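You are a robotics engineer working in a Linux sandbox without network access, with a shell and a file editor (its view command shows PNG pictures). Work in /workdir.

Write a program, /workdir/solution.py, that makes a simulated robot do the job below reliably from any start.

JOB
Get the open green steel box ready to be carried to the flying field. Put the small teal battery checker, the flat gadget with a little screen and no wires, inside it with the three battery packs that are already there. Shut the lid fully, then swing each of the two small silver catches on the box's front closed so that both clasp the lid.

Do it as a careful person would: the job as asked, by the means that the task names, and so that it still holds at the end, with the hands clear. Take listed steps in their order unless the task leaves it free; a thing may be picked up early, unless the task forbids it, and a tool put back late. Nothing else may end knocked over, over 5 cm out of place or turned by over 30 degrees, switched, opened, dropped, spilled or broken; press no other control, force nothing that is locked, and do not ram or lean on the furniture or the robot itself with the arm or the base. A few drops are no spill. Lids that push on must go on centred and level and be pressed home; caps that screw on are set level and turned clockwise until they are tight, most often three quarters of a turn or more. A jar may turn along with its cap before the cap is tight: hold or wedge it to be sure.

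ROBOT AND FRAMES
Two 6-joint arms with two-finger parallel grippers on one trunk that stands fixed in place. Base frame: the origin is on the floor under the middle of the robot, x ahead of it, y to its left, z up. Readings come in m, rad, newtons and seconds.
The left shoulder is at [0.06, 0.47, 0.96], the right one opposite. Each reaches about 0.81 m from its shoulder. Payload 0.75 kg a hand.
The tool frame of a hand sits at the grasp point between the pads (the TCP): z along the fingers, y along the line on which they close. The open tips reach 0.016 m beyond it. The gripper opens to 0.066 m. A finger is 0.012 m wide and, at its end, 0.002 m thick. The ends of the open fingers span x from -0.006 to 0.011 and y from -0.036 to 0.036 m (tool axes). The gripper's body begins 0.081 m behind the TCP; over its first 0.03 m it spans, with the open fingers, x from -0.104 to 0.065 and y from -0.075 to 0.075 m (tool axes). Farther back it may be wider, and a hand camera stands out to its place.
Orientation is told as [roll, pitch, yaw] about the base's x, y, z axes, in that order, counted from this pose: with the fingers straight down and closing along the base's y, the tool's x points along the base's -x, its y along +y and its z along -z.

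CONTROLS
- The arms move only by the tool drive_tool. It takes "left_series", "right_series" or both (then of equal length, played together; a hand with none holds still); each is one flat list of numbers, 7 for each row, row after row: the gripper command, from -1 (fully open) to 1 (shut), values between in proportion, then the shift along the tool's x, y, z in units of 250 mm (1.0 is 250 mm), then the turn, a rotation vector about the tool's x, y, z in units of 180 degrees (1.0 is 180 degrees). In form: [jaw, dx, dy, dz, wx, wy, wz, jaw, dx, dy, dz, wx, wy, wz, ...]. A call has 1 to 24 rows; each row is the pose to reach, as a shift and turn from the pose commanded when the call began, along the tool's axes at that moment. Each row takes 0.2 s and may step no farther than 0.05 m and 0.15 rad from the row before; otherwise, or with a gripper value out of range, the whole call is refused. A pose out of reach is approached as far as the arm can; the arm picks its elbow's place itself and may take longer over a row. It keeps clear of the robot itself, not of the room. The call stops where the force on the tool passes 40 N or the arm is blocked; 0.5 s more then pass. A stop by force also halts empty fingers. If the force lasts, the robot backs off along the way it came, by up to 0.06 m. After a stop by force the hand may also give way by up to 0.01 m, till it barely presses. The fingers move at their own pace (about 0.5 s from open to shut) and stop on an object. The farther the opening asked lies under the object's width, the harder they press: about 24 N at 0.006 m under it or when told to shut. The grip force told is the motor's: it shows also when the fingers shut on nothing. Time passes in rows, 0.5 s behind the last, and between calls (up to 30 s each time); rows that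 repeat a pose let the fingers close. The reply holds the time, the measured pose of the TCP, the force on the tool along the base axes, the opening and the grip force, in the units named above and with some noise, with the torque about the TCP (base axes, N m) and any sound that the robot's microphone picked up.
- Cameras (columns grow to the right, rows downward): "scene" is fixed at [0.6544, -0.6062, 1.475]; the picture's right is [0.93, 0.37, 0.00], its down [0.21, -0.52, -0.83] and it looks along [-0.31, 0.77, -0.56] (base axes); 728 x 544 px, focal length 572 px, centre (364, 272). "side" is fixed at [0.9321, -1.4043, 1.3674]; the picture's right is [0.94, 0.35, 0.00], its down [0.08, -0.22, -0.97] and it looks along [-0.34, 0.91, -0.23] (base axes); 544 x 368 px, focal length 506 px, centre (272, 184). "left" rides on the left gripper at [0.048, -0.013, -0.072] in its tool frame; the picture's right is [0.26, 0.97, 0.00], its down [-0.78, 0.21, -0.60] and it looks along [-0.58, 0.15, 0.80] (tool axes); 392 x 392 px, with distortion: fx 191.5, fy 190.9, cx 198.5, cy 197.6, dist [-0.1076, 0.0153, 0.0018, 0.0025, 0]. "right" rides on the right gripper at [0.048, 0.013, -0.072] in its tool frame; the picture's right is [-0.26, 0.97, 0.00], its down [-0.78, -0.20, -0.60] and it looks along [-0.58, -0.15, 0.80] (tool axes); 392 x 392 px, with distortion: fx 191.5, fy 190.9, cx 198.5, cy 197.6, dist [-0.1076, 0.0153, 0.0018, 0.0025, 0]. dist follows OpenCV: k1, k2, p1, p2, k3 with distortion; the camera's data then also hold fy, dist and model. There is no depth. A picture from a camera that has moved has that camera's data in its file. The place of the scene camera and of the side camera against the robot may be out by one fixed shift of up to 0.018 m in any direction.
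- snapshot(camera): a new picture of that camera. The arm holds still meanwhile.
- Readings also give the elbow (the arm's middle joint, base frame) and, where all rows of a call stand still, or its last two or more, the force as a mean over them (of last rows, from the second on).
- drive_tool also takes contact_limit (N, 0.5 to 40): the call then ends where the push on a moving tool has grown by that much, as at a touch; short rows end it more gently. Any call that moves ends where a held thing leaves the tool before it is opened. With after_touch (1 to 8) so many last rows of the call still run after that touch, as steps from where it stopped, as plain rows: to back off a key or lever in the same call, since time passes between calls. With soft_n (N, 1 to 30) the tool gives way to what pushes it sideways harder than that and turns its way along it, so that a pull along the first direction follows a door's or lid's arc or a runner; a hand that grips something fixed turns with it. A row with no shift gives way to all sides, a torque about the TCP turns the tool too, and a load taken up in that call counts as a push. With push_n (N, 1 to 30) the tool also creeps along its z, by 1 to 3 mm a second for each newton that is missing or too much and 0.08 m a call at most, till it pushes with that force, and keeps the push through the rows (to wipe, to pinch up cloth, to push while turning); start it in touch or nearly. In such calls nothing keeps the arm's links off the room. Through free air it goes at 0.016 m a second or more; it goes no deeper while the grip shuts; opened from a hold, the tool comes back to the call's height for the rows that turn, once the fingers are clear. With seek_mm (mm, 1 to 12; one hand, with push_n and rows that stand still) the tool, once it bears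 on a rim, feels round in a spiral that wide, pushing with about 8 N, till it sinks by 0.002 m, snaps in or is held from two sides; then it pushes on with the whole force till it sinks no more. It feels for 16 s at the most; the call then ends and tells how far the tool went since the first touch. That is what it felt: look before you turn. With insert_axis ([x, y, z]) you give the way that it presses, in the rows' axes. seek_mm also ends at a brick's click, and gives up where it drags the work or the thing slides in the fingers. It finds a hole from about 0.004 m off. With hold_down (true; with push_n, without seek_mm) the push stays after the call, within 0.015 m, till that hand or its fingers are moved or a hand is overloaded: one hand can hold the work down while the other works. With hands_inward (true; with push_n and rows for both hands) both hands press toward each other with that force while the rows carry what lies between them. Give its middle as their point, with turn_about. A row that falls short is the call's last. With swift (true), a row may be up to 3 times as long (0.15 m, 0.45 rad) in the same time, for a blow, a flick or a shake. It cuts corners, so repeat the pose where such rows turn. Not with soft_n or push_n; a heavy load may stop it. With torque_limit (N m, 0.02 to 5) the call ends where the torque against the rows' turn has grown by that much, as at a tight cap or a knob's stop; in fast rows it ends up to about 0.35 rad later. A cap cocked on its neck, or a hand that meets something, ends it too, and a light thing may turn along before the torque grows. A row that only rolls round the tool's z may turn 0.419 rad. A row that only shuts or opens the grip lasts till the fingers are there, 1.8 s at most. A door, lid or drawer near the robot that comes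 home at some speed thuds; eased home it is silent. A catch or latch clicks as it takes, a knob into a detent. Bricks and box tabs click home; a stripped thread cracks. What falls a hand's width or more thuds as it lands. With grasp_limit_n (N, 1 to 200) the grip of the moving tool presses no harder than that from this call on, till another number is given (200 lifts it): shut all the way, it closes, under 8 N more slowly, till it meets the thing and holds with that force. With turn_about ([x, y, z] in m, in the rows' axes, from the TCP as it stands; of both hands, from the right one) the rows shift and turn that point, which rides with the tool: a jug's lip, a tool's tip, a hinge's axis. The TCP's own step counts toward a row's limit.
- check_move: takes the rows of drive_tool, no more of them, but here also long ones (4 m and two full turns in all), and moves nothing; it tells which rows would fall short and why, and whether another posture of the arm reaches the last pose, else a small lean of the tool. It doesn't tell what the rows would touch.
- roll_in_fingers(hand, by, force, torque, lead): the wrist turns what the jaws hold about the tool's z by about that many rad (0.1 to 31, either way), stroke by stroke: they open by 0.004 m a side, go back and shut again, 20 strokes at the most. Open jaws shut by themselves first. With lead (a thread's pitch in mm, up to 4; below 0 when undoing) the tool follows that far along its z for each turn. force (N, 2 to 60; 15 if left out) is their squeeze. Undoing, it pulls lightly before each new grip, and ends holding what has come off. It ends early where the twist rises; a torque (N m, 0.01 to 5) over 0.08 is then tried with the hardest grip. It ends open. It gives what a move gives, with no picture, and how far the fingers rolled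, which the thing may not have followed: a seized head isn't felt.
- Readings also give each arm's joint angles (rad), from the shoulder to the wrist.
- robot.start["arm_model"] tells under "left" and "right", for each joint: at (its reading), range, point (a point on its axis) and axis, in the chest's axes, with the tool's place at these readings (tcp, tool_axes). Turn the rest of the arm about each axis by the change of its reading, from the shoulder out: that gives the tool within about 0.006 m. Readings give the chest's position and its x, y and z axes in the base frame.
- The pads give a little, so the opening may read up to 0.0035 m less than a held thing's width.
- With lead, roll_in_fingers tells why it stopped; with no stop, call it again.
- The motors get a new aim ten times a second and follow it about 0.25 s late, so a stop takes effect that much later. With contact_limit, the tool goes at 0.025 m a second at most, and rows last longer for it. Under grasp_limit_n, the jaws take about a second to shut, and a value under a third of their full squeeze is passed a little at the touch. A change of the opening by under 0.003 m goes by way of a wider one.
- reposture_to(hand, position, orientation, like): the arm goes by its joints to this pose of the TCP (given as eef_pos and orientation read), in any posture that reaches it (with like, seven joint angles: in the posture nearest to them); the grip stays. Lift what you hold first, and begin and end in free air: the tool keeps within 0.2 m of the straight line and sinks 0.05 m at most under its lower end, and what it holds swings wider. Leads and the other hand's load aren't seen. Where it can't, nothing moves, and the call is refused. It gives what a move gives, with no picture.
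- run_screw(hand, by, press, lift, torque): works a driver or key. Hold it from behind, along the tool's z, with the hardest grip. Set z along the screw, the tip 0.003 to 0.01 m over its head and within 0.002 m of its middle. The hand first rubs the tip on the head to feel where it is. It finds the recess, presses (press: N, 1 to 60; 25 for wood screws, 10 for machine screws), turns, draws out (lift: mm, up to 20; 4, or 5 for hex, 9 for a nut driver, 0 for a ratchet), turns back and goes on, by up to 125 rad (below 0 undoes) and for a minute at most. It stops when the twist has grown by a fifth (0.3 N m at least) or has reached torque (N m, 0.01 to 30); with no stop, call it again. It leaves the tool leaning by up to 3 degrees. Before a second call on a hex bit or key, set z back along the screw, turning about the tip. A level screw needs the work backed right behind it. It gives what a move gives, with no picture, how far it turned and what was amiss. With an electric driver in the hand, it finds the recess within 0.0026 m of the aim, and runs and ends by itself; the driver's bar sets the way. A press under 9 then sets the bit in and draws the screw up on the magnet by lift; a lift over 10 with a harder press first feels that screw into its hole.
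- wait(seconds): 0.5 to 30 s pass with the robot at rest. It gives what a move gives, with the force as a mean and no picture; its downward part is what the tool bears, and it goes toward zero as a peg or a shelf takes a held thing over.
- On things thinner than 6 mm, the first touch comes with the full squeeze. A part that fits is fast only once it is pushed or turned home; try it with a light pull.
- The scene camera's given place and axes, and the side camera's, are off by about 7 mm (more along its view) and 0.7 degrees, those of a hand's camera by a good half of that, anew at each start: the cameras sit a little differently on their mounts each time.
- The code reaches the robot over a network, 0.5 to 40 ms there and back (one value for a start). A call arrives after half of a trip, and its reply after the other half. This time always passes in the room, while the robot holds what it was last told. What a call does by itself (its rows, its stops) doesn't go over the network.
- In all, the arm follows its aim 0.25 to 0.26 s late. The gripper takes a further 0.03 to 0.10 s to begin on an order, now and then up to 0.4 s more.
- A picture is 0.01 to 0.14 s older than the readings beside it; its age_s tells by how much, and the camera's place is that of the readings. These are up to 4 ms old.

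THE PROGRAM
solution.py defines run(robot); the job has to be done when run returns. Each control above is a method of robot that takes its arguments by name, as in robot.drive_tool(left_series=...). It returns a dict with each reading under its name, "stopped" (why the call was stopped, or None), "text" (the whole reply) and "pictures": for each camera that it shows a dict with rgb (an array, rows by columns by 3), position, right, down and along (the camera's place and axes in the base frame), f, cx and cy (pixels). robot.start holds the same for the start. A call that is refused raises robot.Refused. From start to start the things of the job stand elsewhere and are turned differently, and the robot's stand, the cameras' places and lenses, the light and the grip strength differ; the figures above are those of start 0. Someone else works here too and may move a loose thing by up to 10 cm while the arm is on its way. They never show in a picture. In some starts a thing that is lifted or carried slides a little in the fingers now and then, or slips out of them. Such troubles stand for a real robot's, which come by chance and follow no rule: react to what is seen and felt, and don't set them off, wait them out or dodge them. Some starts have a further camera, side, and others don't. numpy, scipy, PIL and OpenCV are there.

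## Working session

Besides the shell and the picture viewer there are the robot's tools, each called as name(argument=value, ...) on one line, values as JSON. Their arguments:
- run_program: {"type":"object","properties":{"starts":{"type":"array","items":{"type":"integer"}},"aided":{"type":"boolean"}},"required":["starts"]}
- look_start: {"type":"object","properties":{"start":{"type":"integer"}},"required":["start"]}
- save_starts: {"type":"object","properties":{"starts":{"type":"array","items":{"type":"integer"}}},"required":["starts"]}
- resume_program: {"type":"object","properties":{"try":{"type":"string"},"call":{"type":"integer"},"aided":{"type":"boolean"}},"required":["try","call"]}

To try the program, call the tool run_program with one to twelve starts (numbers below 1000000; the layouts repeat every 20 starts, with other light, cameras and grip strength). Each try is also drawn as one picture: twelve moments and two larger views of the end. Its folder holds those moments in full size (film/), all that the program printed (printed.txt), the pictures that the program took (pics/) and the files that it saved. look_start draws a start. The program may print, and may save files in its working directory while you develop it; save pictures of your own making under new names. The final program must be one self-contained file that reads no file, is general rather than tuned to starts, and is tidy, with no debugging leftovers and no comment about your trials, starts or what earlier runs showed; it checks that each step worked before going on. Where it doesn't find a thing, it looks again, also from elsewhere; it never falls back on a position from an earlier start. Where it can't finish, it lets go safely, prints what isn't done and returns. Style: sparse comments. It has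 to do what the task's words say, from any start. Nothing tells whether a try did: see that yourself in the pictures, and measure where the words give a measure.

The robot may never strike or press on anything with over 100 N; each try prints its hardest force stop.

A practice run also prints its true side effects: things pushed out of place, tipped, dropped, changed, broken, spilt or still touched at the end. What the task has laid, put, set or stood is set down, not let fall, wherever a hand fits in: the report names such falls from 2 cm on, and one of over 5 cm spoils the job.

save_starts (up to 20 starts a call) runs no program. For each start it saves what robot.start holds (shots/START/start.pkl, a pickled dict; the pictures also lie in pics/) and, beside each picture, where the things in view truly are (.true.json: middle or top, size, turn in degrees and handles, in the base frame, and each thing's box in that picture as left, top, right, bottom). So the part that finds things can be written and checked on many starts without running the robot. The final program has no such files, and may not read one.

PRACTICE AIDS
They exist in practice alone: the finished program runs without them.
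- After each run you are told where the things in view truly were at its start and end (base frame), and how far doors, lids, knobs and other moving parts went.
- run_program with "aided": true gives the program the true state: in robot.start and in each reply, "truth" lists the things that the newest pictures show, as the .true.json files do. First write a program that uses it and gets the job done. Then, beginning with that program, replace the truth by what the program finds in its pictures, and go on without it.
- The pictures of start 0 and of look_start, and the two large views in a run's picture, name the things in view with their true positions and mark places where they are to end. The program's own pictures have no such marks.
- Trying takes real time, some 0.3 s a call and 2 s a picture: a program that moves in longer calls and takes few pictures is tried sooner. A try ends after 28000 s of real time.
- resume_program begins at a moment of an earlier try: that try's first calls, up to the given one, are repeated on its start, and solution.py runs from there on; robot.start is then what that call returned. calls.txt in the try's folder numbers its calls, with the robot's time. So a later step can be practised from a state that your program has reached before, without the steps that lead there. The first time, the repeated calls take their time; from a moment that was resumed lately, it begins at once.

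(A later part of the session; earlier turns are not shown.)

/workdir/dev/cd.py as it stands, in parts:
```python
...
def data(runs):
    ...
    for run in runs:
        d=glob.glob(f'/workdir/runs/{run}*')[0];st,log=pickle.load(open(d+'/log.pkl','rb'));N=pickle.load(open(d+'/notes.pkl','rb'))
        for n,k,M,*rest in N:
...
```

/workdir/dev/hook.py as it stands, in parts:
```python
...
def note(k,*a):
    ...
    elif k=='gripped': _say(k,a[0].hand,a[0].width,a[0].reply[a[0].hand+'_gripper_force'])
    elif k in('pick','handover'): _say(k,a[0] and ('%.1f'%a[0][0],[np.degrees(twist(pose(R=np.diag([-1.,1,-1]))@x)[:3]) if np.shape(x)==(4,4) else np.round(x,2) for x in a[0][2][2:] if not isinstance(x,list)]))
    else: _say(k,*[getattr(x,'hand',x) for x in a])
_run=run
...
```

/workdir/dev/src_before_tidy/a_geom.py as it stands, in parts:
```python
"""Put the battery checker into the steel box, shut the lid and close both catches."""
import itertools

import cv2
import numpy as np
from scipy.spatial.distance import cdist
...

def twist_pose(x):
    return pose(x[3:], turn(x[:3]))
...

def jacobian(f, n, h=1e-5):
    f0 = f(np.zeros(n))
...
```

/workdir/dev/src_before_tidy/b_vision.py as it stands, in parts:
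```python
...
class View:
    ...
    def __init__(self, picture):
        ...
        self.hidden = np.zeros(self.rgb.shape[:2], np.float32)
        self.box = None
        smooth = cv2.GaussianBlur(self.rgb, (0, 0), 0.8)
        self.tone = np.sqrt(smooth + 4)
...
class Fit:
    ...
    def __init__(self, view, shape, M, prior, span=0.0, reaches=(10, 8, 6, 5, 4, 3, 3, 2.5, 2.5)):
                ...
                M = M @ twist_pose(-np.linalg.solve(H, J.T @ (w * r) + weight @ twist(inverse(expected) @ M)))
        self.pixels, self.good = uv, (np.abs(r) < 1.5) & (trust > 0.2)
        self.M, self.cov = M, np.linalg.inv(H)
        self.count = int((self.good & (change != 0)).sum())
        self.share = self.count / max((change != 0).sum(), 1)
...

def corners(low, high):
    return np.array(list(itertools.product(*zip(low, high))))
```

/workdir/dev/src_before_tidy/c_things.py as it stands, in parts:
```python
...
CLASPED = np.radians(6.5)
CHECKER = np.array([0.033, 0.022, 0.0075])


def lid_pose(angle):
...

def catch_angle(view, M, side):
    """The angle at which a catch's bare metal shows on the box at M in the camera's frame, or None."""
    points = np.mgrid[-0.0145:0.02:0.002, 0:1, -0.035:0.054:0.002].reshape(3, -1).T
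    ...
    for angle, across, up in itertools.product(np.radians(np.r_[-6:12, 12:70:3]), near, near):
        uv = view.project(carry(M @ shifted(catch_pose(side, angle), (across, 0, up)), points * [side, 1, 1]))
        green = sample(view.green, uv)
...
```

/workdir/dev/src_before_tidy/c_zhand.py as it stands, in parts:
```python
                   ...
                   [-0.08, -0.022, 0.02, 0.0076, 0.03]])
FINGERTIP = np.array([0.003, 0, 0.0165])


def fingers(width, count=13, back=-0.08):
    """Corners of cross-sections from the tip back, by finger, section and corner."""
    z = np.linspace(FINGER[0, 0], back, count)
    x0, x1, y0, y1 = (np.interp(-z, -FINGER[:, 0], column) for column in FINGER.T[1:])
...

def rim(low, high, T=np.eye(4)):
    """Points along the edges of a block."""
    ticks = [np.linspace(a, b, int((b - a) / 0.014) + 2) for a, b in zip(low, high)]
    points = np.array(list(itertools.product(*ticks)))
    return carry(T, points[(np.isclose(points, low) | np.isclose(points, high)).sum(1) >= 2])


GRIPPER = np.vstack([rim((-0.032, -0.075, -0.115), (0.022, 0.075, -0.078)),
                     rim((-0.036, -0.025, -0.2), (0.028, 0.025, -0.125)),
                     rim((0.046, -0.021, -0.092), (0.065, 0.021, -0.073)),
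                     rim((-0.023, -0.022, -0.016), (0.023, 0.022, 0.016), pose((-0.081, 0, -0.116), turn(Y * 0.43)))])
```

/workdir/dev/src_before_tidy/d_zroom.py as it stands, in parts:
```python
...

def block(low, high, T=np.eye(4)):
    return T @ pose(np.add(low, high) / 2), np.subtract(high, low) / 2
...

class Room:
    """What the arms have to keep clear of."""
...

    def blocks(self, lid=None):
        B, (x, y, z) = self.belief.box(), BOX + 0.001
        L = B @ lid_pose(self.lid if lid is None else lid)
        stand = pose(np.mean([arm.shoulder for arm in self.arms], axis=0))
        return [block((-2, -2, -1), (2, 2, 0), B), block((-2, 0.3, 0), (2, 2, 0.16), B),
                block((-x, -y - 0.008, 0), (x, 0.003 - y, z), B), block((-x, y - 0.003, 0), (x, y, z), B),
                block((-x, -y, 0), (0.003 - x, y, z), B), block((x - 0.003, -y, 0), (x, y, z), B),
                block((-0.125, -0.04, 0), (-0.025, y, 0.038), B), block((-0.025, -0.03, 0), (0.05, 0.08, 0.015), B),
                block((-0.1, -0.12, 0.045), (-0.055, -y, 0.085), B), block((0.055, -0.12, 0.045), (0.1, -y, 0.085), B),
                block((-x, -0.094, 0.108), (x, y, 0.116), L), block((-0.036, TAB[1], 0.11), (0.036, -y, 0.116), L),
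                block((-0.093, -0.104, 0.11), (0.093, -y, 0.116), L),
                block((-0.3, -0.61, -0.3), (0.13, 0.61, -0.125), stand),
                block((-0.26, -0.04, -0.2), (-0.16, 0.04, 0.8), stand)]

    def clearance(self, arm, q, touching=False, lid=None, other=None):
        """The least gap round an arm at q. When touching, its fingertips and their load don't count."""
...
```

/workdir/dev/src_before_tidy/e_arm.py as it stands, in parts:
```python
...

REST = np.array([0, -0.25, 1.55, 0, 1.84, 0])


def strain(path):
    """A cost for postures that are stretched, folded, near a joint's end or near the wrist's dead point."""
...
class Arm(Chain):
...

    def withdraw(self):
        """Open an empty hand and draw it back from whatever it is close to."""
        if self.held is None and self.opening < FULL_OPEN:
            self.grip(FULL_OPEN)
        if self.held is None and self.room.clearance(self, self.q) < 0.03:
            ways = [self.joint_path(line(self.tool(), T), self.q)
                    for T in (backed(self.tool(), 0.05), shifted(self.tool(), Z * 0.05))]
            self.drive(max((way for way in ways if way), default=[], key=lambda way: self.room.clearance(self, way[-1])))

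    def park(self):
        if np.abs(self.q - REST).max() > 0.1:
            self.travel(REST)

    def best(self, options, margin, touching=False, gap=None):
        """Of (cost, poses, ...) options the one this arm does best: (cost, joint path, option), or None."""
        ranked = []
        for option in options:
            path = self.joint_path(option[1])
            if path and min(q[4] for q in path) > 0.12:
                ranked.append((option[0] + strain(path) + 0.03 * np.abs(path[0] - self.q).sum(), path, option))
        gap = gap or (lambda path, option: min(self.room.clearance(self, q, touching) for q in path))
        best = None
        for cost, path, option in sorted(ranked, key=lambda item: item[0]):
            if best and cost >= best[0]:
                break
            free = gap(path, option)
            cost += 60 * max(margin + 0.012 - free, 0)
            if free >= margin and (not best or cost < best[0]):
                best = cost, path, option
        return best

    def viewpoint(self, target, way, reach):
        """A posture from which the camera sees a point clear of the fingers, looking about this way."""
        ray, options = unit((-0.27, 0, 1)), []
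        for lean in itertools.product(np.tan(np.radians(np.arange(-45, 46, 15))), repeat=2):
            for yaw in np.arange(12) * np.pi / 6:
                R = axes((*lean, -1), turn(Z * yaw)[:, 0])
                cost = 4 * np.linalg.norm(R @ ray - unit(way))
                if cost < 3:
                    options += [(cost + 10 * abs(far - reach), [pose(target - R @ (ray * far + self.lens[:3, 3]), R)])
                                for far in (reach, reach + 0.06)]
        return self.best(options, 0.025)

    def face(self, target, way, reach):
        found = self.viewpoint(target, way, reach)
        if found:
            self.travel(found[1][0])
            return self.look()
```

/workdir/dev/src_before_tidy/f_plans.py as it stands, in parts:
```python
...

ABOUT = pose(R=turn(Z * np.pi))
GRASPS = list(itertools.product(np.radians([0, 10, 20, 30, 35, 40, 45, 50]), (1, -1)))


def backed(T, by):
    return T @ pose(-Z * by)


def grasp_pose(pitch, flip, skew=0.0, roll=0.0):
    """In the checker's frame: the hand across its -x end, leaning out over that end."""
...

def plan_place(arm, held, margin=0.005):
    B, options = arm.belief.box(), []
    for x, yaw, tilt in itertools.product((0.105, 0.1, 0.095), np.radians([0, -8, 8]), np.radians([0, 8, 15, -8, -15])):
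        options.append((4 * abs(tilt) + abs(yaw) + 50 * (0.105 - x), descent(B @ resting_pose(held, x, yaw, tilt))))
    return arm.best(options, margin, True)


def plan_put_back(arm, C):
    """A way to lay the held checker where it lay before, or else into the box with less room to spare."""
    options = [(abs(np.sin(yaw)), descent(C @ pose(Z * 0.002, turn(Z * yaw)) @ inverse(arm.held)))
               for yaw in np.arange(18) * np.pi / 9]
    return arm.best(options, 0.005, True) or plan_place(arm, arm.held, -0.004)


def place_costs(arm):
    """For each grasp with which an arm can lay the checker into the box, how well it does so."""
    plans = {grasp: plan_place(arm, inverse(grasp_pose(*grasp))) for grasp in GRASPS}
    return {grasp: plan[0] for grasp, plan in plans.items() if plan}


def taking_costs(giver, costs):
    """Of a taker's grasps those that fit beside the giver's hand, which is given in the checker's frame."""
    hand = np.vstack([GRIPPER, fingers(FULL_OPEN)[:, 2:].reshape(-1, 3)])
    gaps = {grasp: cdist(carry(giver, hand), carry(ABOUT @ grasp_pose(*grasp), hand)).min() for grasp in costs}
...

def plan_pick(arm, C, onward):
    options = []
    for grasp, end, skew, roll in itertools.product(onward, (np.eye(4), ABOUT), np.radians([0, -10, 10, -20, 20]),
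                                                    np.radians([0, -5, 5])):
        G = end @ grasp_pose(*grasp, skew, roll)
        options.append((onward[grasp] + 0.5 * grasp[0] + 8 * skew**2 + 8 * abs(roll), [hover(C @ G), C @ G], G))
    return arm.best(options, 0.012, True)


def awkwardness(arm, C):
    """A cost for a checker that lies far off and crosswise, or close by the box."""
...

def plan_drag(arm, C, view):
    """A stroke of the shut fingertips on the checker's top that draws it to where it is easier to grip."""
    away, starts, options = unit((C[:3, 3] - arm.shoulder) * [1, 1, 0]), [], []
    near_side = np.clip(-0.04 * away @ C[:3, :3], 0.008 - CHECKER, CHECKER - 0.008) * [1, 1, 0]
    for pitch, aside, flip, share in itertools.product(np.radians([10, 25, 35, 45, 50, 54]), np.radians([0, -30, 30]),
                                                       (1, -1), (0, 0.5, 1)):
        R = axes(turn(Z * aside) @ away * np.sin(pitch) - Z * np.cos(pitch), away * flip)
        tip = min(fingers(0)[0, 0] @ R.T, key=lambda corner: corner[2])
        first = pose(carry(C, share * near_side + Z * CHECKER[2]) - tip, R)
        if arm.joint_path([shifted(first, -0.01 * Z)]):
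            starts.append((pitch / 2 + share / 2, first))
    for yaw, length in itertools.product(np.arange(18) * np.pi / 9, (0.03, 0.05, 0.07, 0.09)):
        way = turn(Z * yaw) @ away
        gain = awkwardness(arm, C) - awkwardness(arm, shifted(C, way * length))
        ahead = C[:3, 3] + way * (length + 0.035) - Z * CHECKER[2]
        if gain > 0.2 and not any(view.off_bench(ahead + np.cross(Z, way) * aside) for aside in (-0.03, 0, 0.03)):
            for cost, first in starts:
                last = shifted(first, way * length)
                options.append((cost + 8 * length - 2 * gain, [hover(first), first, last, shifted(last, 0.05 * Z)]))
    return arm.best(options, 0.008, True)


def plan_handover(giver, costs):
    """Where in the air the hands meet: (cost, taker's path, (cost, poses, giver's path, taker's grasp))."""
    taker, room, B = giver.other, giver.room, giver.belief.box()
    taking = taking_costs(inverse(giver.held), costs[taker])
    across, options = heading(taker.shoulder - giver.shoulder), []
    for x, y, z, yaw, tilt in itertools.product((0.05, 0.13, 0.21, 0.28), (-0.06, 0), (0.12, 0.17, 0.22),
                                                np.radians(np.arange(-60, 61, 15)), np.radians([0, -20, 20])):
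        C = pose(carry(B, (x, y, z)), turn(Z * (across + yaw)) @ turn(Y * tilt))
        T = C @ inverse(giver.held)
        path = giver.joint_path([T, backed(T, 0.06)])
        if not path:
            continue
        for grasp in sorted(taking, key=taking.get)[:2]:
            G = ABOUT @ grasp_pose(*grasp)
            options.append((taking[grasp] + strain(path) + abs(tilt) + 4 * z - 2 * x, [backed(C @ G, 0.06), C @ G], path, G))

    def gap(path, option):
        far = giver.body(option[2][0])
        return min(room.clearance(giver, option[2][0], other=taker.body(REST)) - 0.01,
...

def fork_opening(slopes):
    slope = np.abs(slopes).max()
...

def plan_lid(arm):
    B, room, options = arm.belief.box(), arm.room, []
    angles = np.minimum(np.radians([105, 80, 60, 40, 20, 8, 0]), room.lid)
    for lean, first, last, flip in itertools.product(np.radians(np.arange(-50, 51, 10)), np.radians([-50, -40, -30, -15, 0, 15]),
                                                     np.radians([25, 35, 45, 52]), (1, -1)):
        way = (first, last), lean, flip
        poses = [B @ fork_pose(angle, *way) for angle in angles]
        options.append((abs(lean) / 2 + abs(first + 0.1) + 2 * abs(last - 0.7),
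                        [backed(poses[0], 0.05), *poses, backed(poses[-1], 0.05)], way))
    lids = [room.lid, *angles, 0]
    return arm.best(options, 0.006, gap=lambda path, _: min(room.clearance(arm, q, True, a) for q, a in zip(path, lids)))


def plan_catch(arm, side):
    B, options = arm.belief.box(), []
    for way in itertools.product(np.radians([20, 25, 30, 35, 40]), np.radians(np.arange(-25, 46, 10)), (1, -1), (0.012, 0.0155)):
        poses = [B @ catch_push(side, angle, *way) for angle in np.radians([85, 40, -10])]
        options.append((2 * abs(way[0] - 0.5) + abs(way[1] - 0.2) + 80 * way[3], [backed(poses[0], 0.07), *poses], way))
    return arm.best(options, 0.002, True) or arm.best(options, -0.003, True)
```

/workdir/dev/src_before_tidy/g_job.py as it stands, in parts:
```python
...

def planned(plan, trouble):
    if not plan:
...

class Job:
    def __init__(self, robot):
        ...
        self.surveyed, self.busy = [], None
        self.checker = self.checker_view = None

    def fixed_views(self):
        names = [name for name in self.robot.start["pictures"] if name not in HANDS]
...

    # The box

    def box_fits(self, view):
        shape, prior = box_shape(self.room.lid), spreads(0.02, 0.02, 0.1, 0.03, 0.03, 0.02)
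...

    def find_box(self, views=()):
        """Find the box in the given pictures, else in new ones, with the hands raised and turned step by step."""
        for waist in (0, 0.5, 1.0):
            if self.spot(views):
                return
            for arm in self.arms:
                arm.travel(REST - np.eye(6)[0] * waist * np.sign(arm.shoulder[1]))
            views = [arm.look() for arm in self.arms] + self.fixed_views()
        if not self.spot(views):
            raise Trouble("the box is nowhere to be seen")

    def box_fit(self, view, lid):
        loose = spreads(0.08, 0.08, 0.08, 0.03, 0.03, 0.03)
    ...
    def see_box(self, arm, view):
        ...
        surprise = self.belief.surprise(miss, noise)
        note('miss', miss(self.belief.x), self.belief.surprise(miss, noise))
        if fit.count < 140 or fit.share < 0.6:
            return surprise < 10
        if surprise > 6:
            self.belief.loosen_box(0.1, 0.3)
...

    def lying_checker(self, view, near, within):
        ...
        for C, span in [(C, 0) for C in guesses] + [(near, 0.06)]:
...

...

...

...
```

```bash
cd /workdir; python3 - <<'E'
from dev.ed import *
# geometry helpers together
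sub('a_geom.py','import itertools\n\nimport cv2','import itertools\nfrom collections import namedtuple\n\nimport cv2')
sub('b_vision.py','''

def corners(low, high):
    return np.array(list(itertools.product(*zip(low, high))))
''','')
sub('c_zhand.py','''def rim(low, high, T=np.eye(4)):
    """Points along the edges of a block."""
    ticks = [np.linspace(a, b, int((b - a) / 0.014) + 2) for a, b in zip(low, high)]
    points = np.array(list(itertools.product(*ticks)))
    return carry(T, points[(np.isclose(points, low) | np.isclose(points, high)).sum(1) >= 2])


GRIPPER = np.vstack([rim((-0.032, -0.075, -0.115), (0.022, 0.075, -0.078)),
                     rim((-0.036, -0.025, -0.2), (0.028, 0.025, -0.125)),
                     rim((0.046, -0.021, -0.092), (0.065, 0.021, -0.073)),
                     rim((-0.023, -0.022, -0.016), (0.023, 0.022, 0.016), pose((-0.081, 0, -0.116), turn(Y * 0.43)))])


''','')
sub('c_zhand.py','FINGERTIP = np.array([0.003, 0, 0.0165])\n','''FINGERTIP = np.array([0.003, 0, 0.0165])
GRIPPER = np.vstack([rim((-0.032, -0.075, -0.115), (0.022, 0.075, -0.078)),
                     rim((-0.036, -0.025, -0.2), (0.028, 0.025, -0.125)),
                     rim((0.046, -0.021, -0.092), (0.065, 0.021, -0.073)),
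                     rim((-0.023, -0.022, -0.016), (0.023, 0.022, 0.016), pose((-0.081, 0, -0.116), turn(Y * 0.43)))])
''')
between('d_zroom.py','def block(','class Room:','')
sub('f_plans.py','''def backed(T, by):
    return T @ pose(-Z * by)


''','')
sub('a_geom.py','def twist_pose(x):','''def backed(T, by):
    return T @ pose(-Z * by)


def twist_pose(x):''')
sub('a_geom.py','def jacobian(','''def corners(low, high):
    return np.array(list(itertools.product(*zip(low, high))))


def rim(low, high, T=np.eye(4)):
    """Points along the edges of a block."""
    ticks = [np.linspace(a, b, int((b - a) / 0.014) + 2) for a, b in zip(low, high)]
    points = np.array(list(itertools.product(*ticks)))
    return carry(T, points[(np.isclose(points, low) | np.isclose(points, high)).sum(1) >= 2])


def block(low, high, T=np.eye(4)):
    return T @ pose(np.add(low, high) / 2), np.subtract(high, low) / 2


def distance(blocks, points):
    """Each point's distance to the nearest block, below zero inside one."""
    frames, halves = (np.array(part) for part in zip(*blocks))
    d = np.abs((points - frames[:, None, :3, 3]) @ frames[:, :3, :3]) - halves[:, None]
    return (np.linalg.norm(np.maximum(d, 0), axis=2) + np.minimum(d.max(2), 0)).min(0)


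def jacobian(''')
sub('f_plans.py','ABOUT = pose(R=turn(Z * np.pi))\n','')
sub('c_things.py','CHECKER = np.array([0.033, 0.022, 0.0075])\n','CHECKER = np.array([0.033, 0.022, 0.0075])\nABOUT = pose(R=turn(Z * np.pi))\n')
sub('b_vision.py','''        self.pixels, self.good = uv, (np.abs(r) < 1.5) & (trust > 0.2)
        self.M, self.cov = M, np.linalg.inv(H)
        self.count = int((self.good & (change != 0)).sum())''','''        self.M, self.cov = M, np.linalg.inv(H)
        self.count = int(((np.abs(r) < 1.5) & (trust > 0.2) & (change != 0)).sum())''')

between('d_zroom.py','    def blocks(','    def clearance(','''    def blocks(self, lid=None):
        B, (x, y, z) = self.belief.box(), BOX + 0.001
        L = B @ lid_pose(self.lid if lid is None else lid)
        S = pose(np.mean([arm.shoulder for arm in self.arms], axis=0))
        bench = [block((-2, -2, -1), (2, 2, 0), B), block((-2, 0.3, 0), (2, 2, 0.16), B)]
        walls = [block((-x, -y - 0.008, 0), (x, 0.003 - y, z), B), block((-x, y - 0.003, 0), (x, y, z), B),
                 block((-x, -y, 0), (0.003 - x, y, z), B), block((x - 0.003, -y, 0), (x, y, z), B)]
        packs = [block((-0.125, -0.04, 0), (-0.025, y, 0.038), B), block((-0.025, -0.03, 0), (0.05, 0.08, 0.015), B)]
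        catches = [block((left, -0.12, 0.045), (left + 0.045, -y, 0.085), B) for left in (-0.1, 0.055)]
        cover = [block((-x, -0.094, 0.108), (x, y, 0.116), L), block((-0.036, TAB[1], 0.11), (0.036, -y, 0.116), L),
                 block((-0.093, -0.104, 0.11), (0.093, -y, 0.116), L)]
        stand = [block((-0.3, -0.61, -0.3), (0.13, 0.61, -0.125), S), block((-0.26, -0.04, -0.2), (-0.16, 0.04, 0.8), S)]
        return bench + walls + packs + catches + cover + stand

''')

# plans as named tuples
sub('e_arm.py','REST = np.array([0, -0.25, 1.55, 0, 1.84, 0])\n','''REST = np.array([0, -0.25, 1.55, 0, 1.84, 0])
Option = namedtuple("Option", "cost poses how", defaults=[None])
Plan = namedtuple("Plan", "cost path poses how")
''')
between('e_arm.py','    def withdraw(','    def park(','''    def withdraw(self):
        """Open an empty hand and draw it back from whatever it is close to."""
        if self.held is not None:
            return
        if self.opening < FULL_OPEN:
            self.grip(FULL_OPEN)
        if self.room.clearance(self, self.q) < 0.03:
            ends = backed(self.tool(), 0.05), shifted(self.tool(), Z * 0.05)
            ways = filter(None, (self.joint_path(line(self.tool(), T), self.q) for T in ends))
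            self.drive(max(ways, default=[], key=lambda way: self.room.clearance(self, way[-1])))

''')
between('e_arm.py','    def best(',None,'''    def best(self, options, margin, touching=False, gap=None):
        """The Plan for the option that this arm does best with this margin round it, or None."""
        plans = []
        for cost, poses, how in options:
            path = self.joint_path(poses)
            if path and min(q[4] for q in path) > 0.12:
                plans.append(Plan(cost + strain(path) + 0.03 * np.abs(path[0] - self.q).sum(), path, poses, how))
        gap = gap or (lambda plan: min(self.room.clearance(self, q, touching) for q in plan.path))
        best = None
        for plan in sorted(plans, key=lambda plan: plan.cost):
            if best and plan.cost >= best.cost:
                break
            free = gap(plan)
            cost = plan.cost + 60 * max(margin + 0.012 - free, 0)
            if free >= margin and (not best or cost < best.cost):
                best = plan._replace(cost=cost)
        return best

    def face(self, target, way, reach):
        """A picture of a point, clear of the fingers and looking about this way; None if no posture gives one."""
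        ray, options = unit((-0.27, 0, 1)), []
        for lean in itertools.product(np.tan(np.radians(np.arange(-45, 46, 15))), repeat=2):
            for yaw, far in itertools.product(np.arange(12) * np.pi / 6, (reach, reach + 0.06)):
                R = axes((*lean, -1), turn(Z * yaw)[:, 0])
                cost = 4 * np.linalg.norm(R @ ray - unit(way))
                if cost < 3:
                    T = pose(target - R @ (ray * far + self.lens[:3, 3]), R)
                    options.append(Option(cost + 10 * (far - reach), [T]))
        plan = self.best(options, 0.025)
        if plan:
            self.travel(plan.path[0])
            return self.look()


''')

between('f_plans.py','def plan_place(','def taking_costs(','''def plan_place(arm, held, margin=0.005):
    B, options = arm.belief.box(), []
    yaws, tilts = np.radians([0, -8, 8]), np.radians([0, 8, 15, -8, -15])
    for x, yaw, tilt in itertools.product((0.105, 0.1, 0.095), yaws, tilts):
        cost = 4 * abs(tilt) + abs(yaw) + 50 * (0.105 - x)
        options.append(Option(cost, descent(B @ resting_pose(held, x, yaw, tilt))))
    return arm.best(options, margin, True)


def plan_put_back(arm, C):
    """A way to lay the held checker where it lay before, or else into the box with less room to spare."""
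    options = [Option(abs(np.sin(yaw)), descent(C @ pose(Z * 0.002, turn(Z * yaw)) @ inverse(arm.held)))
               for yaw in np.arange(18) * np.pi / 9]
    return arm.best(options, 0.005, True) or plan_place(arm, arm.held, -0.004)


def place_costs(arm):
    """For each grasp with which an arm can lay the checker into the box, how well it does so."""
    plans = {grasp: plan_place(arm, inverse(grasp_pose(*grasp))) for grasp in GRASPS}
    return {grasp: plan.cost for grasp, plan in plans.items() if plan}


''')
between('f_plans.py','def plan_pick(','def awkwardness(','''def plan_pick(arm, C, onward):
    skews, rolls, options = np.radians([0, -10, 10, -20, 20]), np.radians([0, -5, 5]), []
    for grasp, end, skew, roll in itertools.product(onward, (np.eye(4), ABOUT), skews, rolls):
        G = end @ grasp_pose(*grasp, skew, roll)
        cost = onward[grasp] + 0.5 * grasp[0] + 8 * skew**2 + 8 * abs(roll)
        options.append(Option(cost, [hover(C @ G), C @ G], G))
    return arm.best(options, 0.012, True)


''')
between('f_plans.py','def plan_drag(','def fork_opening(','''def plan_drag(arm, C, view):
    """A stroke of the shut fingertips on the checker's top that draws it to where it is easier to grip."""
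    away, starts, options = unit((C[:3, 3] - arm.shoulder) * [1, 1, 0]), [], []
    near_side = np.clip(-0.04 * away @ C[:3, :3], 0.008 - CHECKER, CHECKER - 0.008) * [1, 1, 0]
    pitches, asides = np.radians([10, 25, 35, 45, 50, 54]), np.radians([0, -30, 30])
    for pitch, aside, flip, share in itertools.product(pitches, asides, (1, -1), (0, 0.5, 1)):
        R = axes(turn(Z * aside) @ away * np.sin(pitch) - Z * np.cos(pitch), away * flip)
        tip = min(fingers(0)[0, 0] @ R.T, key=lambda corner: corner[2])
        first = pose(carry(C, share * near_side + Z * CHECKER[2]) - tip, R)
        if arm.joint_path([shifted(first, -0.01 * Z)]):
            starts.append((pitch / 2 + share / 2, first))
    for yaw, length in itertools.product(np.arange(18) * np.pi / 9, (0.03, 0.05, 0.07, 0.09)):
        way = turn(Z * yaw) @ away
        gain = awkwardness(arm, C) - awkwardness(arm, shifted(C, way * length))
        ahead = C[:3, 3] + way * (length + 0.035) - Z * CHECKER[2]
        if gain > 0.2 and not any(view.off_bench(ahead + np.cross(Z, way) * aside) for aside in (-0.03, 0, 0.03)):
            for cost, first in starts:
                last = shifted(first, way * length)
                poses = [hover(first), first, last, shifted(last, 0.05 * Z)]
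                options.append(Option(cost + 8 * length - 2 * gain, poses, inverse(C) @ np.array([first, last])))
    return arm.best(options, 0.008, True)


def plan_handover(giver):
    """The taker's Plan for meeting the giver in the air; its how is the giver's posture and the taker's grasp."""
    taker, room, B = giver.other, giver.room, giver.belief.box()
    taking = taking_costs(inverse(giver.held), place_costs(taker))
    across, options = heading(taker.shoulder - giver.shoulder), []
    yaws, tilts = np.radians(np.arange(-60, 61, 15)), np.radians([0, -20, 20])
    for x, y, z, yaw, tilt in itertools.product((0.05, 0.13, 0.21, 0.28), (-0.06, 0), (0.12, 0.17, 0.22), yaws, tilts):
        C = pose(carry(B, (x, y, z)), turn(Z * (across + yaw)) @ turn(Y * tilt))
        T = C @ inverse(giver.held)
        path = giver.joint_path([T, backed(T, 0.06)])
        if not path:
            continue
        for grasp in sorted(taking, key=taking.get)[:2]:
            G = ABOUT @ grasp_pose(*grasp)
            cost = taking[grasp] + strain(path) + abs(tilt) + 4 * z - 2 * x
            options.append(Option(cost, [backed(C @ G, 0.06), C @ G], (path[0], G)))

    def gap(plan):
        posture, _ = plan.how
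        return min(room.clearance(giver, posture, other=taker.body(REST)) - 0.01,
                   *(room.clearance(taker, q, True, other=giver.body(posture)) for q in plan.path))

    return taker.best(options, 0.012, gap=gap)


''')
between('f_plans.py','def plan_lid(',None,'''def plan_lid(arm):
    B, room, options = arm.belief.box(), arm.room, []
    angles = np.minimum(np.radians([105, 80, 60, 40, 20, 8, 0]), room.lid)
    firsts, lasts = np.radians([-50, -40, -30, -15, 0, 15]), np.radians([25, 35, 45, 52])
    for lean, first, last, flip in itertools.product(np.radians(np.arange(-50, 51, 10)), firsts, lasts, (1, -1)):
        how = (first, last), lean, flip
        poses = [B @ fork_pose(angle, *how) for angle in angles]
        cost = abs(lean) / 2 + abs(first + 0.1) + 2 * abs(last - 0.7)
        options.append(Option(cost, [backed(poses[0], 0.05), *poses, backed(poses[-1], 0.05)], how))

    def gap(plan):
        return min(room.clearance(arm, q, True, lid) for q, lid in zip(plan.path, [room.lid, *angles, 0]))

    return arm.best(options, 0.006, gap=gap)


def plan_catch(arm, side):
    B, options = arm.belief.box(), []
    tilts, leans = np.radians([20, 25, 30, 35, 40]), np.radians(np.arange(-25, 46, 10))
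    for tilt, lean, flip, out in itertools.product(tilts, leans, (1, -1), (0.012, 0.0155)):
        how = tilt, lean, flip, out
        poses = [B @ catch_push(side, angle, *how) for angle in np.radians([85, 40, -10])]
        cost = 2 * abs(tilt - 0.5) + abs(lean - 0.2) + 80 * out
        options.append(Option(cost, [backed(poses[0], 0.07), *poses], how))
    return arm.best(options, 0.002, True) or arm.best(options, -0.003, True)


''')

g='g_job.py'
sub(g,'''        self.checker = self.checker_view = None
''','''        self.checker = self.checker_view = None
        self.fallen = False
''')
between(g,'    def find_box(','    def box_fit(','''    def find_box(self, views=()):
        """Find the box in the given pictures, else in new ones, with the hands raised and turned step by step."""
        waists = [0, 0.5, 1.0]
        while not self.spot(views):
            waist = required(waists, "the box is nowhere to be seen").pop(0)
            for arm in self.arms:
                arm.travel(REST - np.eye(6)[0] * waist * np.sign(arm.shoulder[1]))
            views = [arm.look() for arm in self.arms] + self.fixed_views()
        return True

''')
between(g,'def planned(','class Job:','''def required(result, trouble):
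    if not result:
        raise Trouble(trouble)
    return result


''')
sub(g,'''        if fit.count < 140 or fit.share < 0.6:
            return surprise < 10''','''        if fit.count < 140 or fit.share < 0.6:
            view.box = inverse(view.pose) @ self.belief.box()
            return surprise < 10''')
sub(g,"note('miss', miss(self.belief.x), self.belief.surprise(miss, noise))","note('miss', miss(self.belief.x), surprise)")
between(g,'    def lying_checker(','    def in_box(','''    def lying_checker(self, view, near, within):
        """The checker's pose where a hand's picture shows it lying near a pose, or None."""
        guesses = [(C, 0) for match, C in spot_checkers(view, near[2, 3] - CHECKER[2])
                   if match > 0.5 and np.linalg.norm(C[:3, 3] - near[:3, 3]) < within] + [(near, 0.06)]
        flat, askew = spreads(0.03, 0.03, 0.3, 0.02, 0.02, 0.004), spreads(0.3, 0.3, 0.3, 0.02, 0.02, 0.03)
        for prior in (flat, askew) if self.fallen else (flat,):
            fits = [Fit(view, checker_shape(), inverse(view.pose) @ C, prior, span, (6, 4, 3, 3, 2.5, 2.5))
                    for C, span in guesses]
            [note('lying', view, fit) for fit in fits]
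            best = max((fit for fit in fits if fit.share > 0.68), key=lambda fit: fit.count, default=None)
            if best and best.count > 24:
                C = view.pose @ best.M
                C = C if C[:3, 0] @ near[:3, 0] > 0 else C @ ABOUT
                return C if C[2, 2] < 0.98 else flat_pose(*C[:3, 3], heading(C[:3, 0]))

''')
between(g,'    def drag(','    def holder(','''    def drag(self, arm):
        plan = required(plan_drag(arm, self.checker, self.checker_view), "the checker cannot be gripped where it lies")
        note('nudge', plan.cost, plan.how[0][:3], plan.how[1][:3, 3] * 1000)
        arm.opening = FULL_OPEN
        arm.travel(plan.path[0])
        if self.still_there(arm):
            arm.grip(0.004)
            first, last = (shifted(T, -0.008 * Z) for T in self.checker @ plan.how)
            arm.move(shifted(first, 0.02 * Z))
            arm.follow(line(arm.tool(), first, 0.005) + line(first, last, 0.008), touch=True)
            note('at', arm, last)
            arm.move(shifted(arm.tool(), 0.05 * Z))
            arm.grip(FULL_OPEN)

    def pick(self, arm):
        costs = {each: place_costs(each) for each in self.arms}
        if not plan_pick(arm, self.checker, costs[arm]) and arm.other not in self.surveyed:
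            self.survey(arm.other)
            arm.other.park()
        plan = plan_pick(arm, self.checker, onward_costs(arm, costs))
        note('pick', plan)
        if not plan:
            return self.drag(arm)
        arm.opening = FULL_OPEN
        arm.travel(plan.path[0])
        for height in (0.012, 0):
            required(self.still_there(arm), "the checker is not where it was")
            arm.move(shifted(self.checker @ plan.how, Z * height))
        note('at', arm, self.checker @ plan.how)
        arm.grip(0)
        note('gripped', arm)
        required(arm.gripping, "the fingers missed the checker")
        arm.hold(self.checker)
        arm.move(shifted(arm.tool(), Z * 0.05))
        self.gauge_grip(arm)

    def hand_over(self, giver):
        taker, plan = giver.other, required(plan_handover(giver), "the hands cannot meet")
        posture, grasp = plan.how
        note('handover', plan)
        giver.travel(posture)
        self.gauge_grip(giver)
        taker.opening = FULL_OPEN
        taker.travel(plan.path[0])
        for back in (0.025, 0):
            C = self.held_checker(taker, taker.look(), giver)
            required(C is not None, "the taking hand does not see the checker")
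            taker.move(backed(C @ grasp, back))
            note('at', taker, backed(C @ grasp, back))
        taker.grip(0)
        note('gripped', taker)
        required(taker.gripping, "the taking hand missed the checker")
        taker.hold(C)
        giver.held = None
        giver.grip(FULL_OPEN)
        giver.move(backed(giver.tool(), 0.06))
        giver.park()
        self.gauge_grip(taker)

    def lay(self, arm, planner):
        def plan():
            return required(planner(), "the checker cannot be laid down")

        arm.travel(plan().path[0])
        if not self.see_box(arm, self.gauge_grip(arm)):
            self.look_at_box(arm, (0, 0.5, -1))
            arm.travel(plan().path[0])
        above, _, near, down = plan().poses
        arm.move(above)
        arm.move(near)
        arm.move(shifted(down, -0.002 * Z), 0.006, touch=True)
        note('at', arm, down)
        if np.linalg.norm(arm.tool()[:3, 3] - down[:3, 3]) > 0.012:
            arm.move(above)
            raise Trouble("something is in the checker's way")
        C, arm.held = down @ arm.held, None
        self.checker = flat_pose(*C[:2, 3], self.belief.box()[2, 3] + CHECKER[2], heading(C[:3, 0]))
        arm.grip(FULL_OPEN)
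        arm.move(above)

''')
between(g,'    def ready(',None,'''    def ready(self, planner, name):
        """The arm that does a planner's move best, with the other one out of its way."""
        self.park()
        plans = {arm: planner(arm) for arm in self.arms}
        able = required([arm for arm in self.arms if plans[arm]], f"no hand reaches {name}")
        arm = min(able, key=lambda arm: plans[arm].cost + (arm not in self.surveyed))
        self.survey(arm)
        return arm

    def see_lid(self, arm, target, reach):
        """The lid's angle in a new picture."""
        B = self.belief.box()
        view = required(arm.face(carry(B, target), B[:3, :3] @ (0, 1, -0.7), reach), "the lid cannot be seen")
        fits = {angle: self.box_fit(view, angle) for angle in (0, 0.07, 0.15, LID_OPEN)}
        self.room.lid = max(fits, key=lambda angle: fits[angle].count * fits[angle].share * (1.1 if angle == 0 else 1))
        note('lids', [int(f.share * f.count) for f in fits.values()])
        if not self.see_box(arm, view):
            self.room.lid = LID_OPEN
            raise Trouble("the lid cannot be made out")
        return self.room.lid

    def shut_lid(self):
        """Lower the lid by its tab; true if it is then seen to be shut."""
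        arm = self.ready(plan_lid, "the lid")
        lid = self.see_lid(arm, (0, 0, 0.13), 0.26)
        if lid == 0:
            return True
        plan, B = required(plan_lid(arm), "no hand reaches the lid"), self.belief.box()
        note('lid', arm, plan.how)
        arm.opening = fork_opening(plan.how[0])
        arm.travel(plan.path[0])
        arm.move(B @ fork_pose(lid, *plan.how))
        angles = np.r_[np.arange(lid, 0.14, -0.07), np.arange(min(lid, 0.14), -0.04, -0.008)]
        arm.follow([B @ fork_pose(angle, *plan.how) for angle in angles], touch=True)
        arm.opening = FULL_OPEN
        arm.move(backed(arm.tool(), 0.05))
        return self.see_lid(arm, (0, -0.08, 0.08), 0.24) == 0

    def see_catch(self, arm, side):
        """A catch's angle, from the first of several viewpoints that shows it."""
        for way, reach in (((0, 1, -0.7), 0.21), ((0.4 * side, 1, -1), 0.24), ((-0.4 * side, 1, -1), 0.27)):
            view = self.look_at_box(arm, way, CATCH * [0.6 * side, 1, 1], reach)
            angle = view and catch_angle(view, side)
            note('angle', side, angle and np.degrees(angle))
            if angle is not None:
                return angle
        raise Trouble("the catch cannot be made out")

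    def close_catch(self, side):
        """Swing a catch home by its thumb fin, each time a little farther; true once it is seen closed."""
        arm = self.ready(lambda arm: plan_catch(arm, side), "the catch")
        for beyond in np.radians([14, 24, 34]):
            if self.see_catch(arm, side) < CLASPED / 3:
                return True
            plan, B = required(plan_catch(arm, side), "no hand reaches the catch"), self.belief.box()
            note('catch', arm, plan.how)
            stroke = [B @ catch_push(side, angle, *plan.how) for angle in (1.5, *np.linspace(1.4, -beyond, 12))]
            off = B @ shifted(catch_push(side, 0.1, *plan.how), -0.012 * Y)
            arm.opening = FULL_OPEN
            arm.travel(plan.path[0])
            arm.move(stroke[0])
            arm.follow(stroke[1:], touch=True)
            note('at', arm, stroke[-1])
            arm.move(off, 0.006)
            arm.move(backed(off, 0.07))
        return self.see_catch(arm, side) < CLASPED

    def persist(self, step, times):
        """Repeat a step until it reports success, recovering from what goes wrong in it."""
        failures = 0
        for _ in range(times):
            try:
                if failures:
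                    self.withdraw()
                if failures == 2:
                    self.put_back()
                if step():
                    return True
                failures = 0
            except (Trouble, self.robot.Refused, np.linalg.LinAlgError) as trouble:
                print(f"Trouble: {trouble}.")
                note('trouble', trouble)
                failures += 1
                if isinstance(trouble, Dropped):
                    self.checker = pose((*trouble.place[:2], self.belief.box()[2, 3] + CHECKER[2]))
                    self.fallen = True
        return False

    def leave(self):
        self.put_back()
        self.withdraw()
        self.park()
        return True


def run(robot):
    job = Job(robot)
    steps = [("finding the box", lambda: job.find_box(job.views), 1),
             ("putting the checker into the box", job.stow_checker, 12),
             ("shutting the lid", job.shut_lid, 4),
             ("closing the left catch", lambda: job.close_catch(-1), 2),
             ("closing the right catch", lambda: job.close_catch(1), 2)]
    while steps and job.persist(*steps[0][1:]):
        steps.pop(0)
    undone = [name for name, _, _ in steps]
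    if not job.persist(job.leave, 3):
        undone.append("taking the hands away")
    print(f"Not done: {'; '.join(undone)}." if undone else "The checker is in the box; lid and catches are shut.")
''')
sub(g,'''    def park(self):
        for arm in self.arms:
            arm.park()

''','')
sub(g,'''    # The box

''','''    def park(self):
        for arm in self.arms:
            arm.park()

    def withdraw(self):
        for arm in self.arms:
            arm.withdraw()

    # The box

''')
sub('c_things.py','''def catch_angle(view, M, side):
    """The angle at which a catch's bare metal shows on the box at M in the camera's frame, or None."""''','''def catch_angle(view, side):
    """The angle at which a catch's bare metal shows against the box's paint, or None."""''')
sub('c_things.py','view.project(carry(M @ shifted(catch_pose','view.project(carry(view.box @ shifted(catch_pose')
sub('b_vision.py','        self.box = None\n','        self.box = None  # the box\'s pose in the camera\'s frame, once it is known\n')
E
python3 - <<'E'
s=open('/workdir/dev/hook.py').read()
a=s.index("    elif k in('pick','handover')");b=s.index("    else: _say(k,*[getattr")
s=s[:a]+"    elif k in('pick','handover'): _say(k,a[0] and ('%.1f'%a[0].cost,np.degrees(twist(pose(R=np.diag([-1.,1,-1]))@(a[0].how if k=='pick' else a[0].how[1]))[:3])))\n"+s[b:]
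open('/workdir/dev/hook.py','w').write(s)
E
cat > final.sh <<'E'
#!/bin/bash
cat src/*.py | grep -v "^ *\[\?note(" > solution.py; python3 -c "import ast;ast.parse(open('solution.py').read())"; grep -c "note" solution.py
E
chmod +x final.sh
cat > dev/same.py <<'E'
"""same RUN: replay the current sources on a try's log, and compare the commands"""
import glob,pickle,sys,numpy as np
class Done(BaseException): pass
for run in sys.argv[1:]:
    d=glob.glob(f'/workdir/runs/{run}*')[0];st,log=pickle.load(open(d+'/log.pkl','rb'))
    ns={};exec(open('/workdir/solution.py').read(),ns)
    class Rf(Exception): pass
    class Rb:
        start=st;Refused=Rf;k=0;worst=0
        def __getattr__(s,n):
            def g(**kw):
                if s.k>=len(log) or log[s.k][0]!=n or set(kw)!=set(log[s.k][1]): print('differs at',s.k+1,n);raise Done
                for key,v in kw.items():
                    w=log[s.k][1][key]
                    if isinstance(v,list):
                        if len(v)!=len(w): print('length differs at',s.k+1);raise Done
                        s.worst=max(s.worst,np.abs(np.subtract(v,w)).max())
                s.k+=1;return log[s.k-1][2]
            return g
    r=Rb()
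    try: ns['run'](r)
    except Done: pass
    print(run,r.k,len(log),r.worst)
E
./final.sh; awk 'length>120 {print FILENAME": "FNR": "length}' solution.py; python3 -m dev.same 016_start41 016_start30 016_start46
```

```text
0
solution.py: 611: 121
The checker is in the box; lid and catches are shut.
016_start41 63 63 3.928191105728729e-12
The checker is in the box; lid and catches are shut.
016_start30 66 66 1.3095746709268496e-11
The checker is in the box; lid and catches are shut.
016_start46 91 91 7.147660241457743e-11
```

```bash
cd /workdir; python3 - <<'E'
from dev.ed import *
sub('d_zroom.py','''        stand = [block((-0.3, -0.61, -0.3), (0.13, 0.61, -0.125), S), block((-0.26, -0.04, -0.2), (-0.16, 0.04, 0.8), S)]
''','''        stand = [block((-0.3, -0.61, -0.3), (0.13, 0.61, -0.125), S),
                 block((-0.26, -0.04, -0.2), (-0.16, 0.04, 0.8), S)]
''')
E
cat > dev/slip.py <<'E'

_lay=Job.lay;_once=[]
def _slip(self,arm,planner):
    if not _once:
        _once.append(1)
        y=_truth(_S[0],'battery safety box')['centre'];key=round(y[0]*1000)
        dx={445:(-0.19,0.02),338:(-0.13,0.03)}.get(key) or _OFF[key%len(_OFF)]
        arm.travel(planner().path[0])
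        arm.move(shifted(arm.tool(),self.belief.box()[:3,:3]@[dx[0],dx[1],0.01]))
        self.robot.drive_tool(**{arm.hand+'_series':[-1,0,0,0,0,0,0]*4})
        self.robot.drive_tool(**{arm.hand+'_series':[1,0,0,0,0,0,0]*4})
        _say('SLIP',dx)
    return _lay(self,arm,planner)
_OFF=[(0.045,0),(0.06,0),(-0.16,0.0),(0.035,0)]
Job.lay=_slip
E
./build.sh dev/hook.py dev/slip.py; python3 - <<'E'
from dev.cur import *
for i in range(20):
    t=truth0(i)['battery safety box'];k=round(t['centre'][0]*1000);print(i,k,k%4,end=' | ')
E
```

```text
0 461 1 | 1 338 2 | 2 471 3 | 3 411 3 | 4 427 3 | 5 402 2 | 6 502 2 | 7 502 2 | 8 421 1 | 9 424 0 | 10 445 1 | 11 363 3 | 12 424 0 | 13 436 0 | 14 472 0 | 15 406 2 | 16 467 3 | 17 416 0 | 18 433 1 | 19 411 3 | 
```

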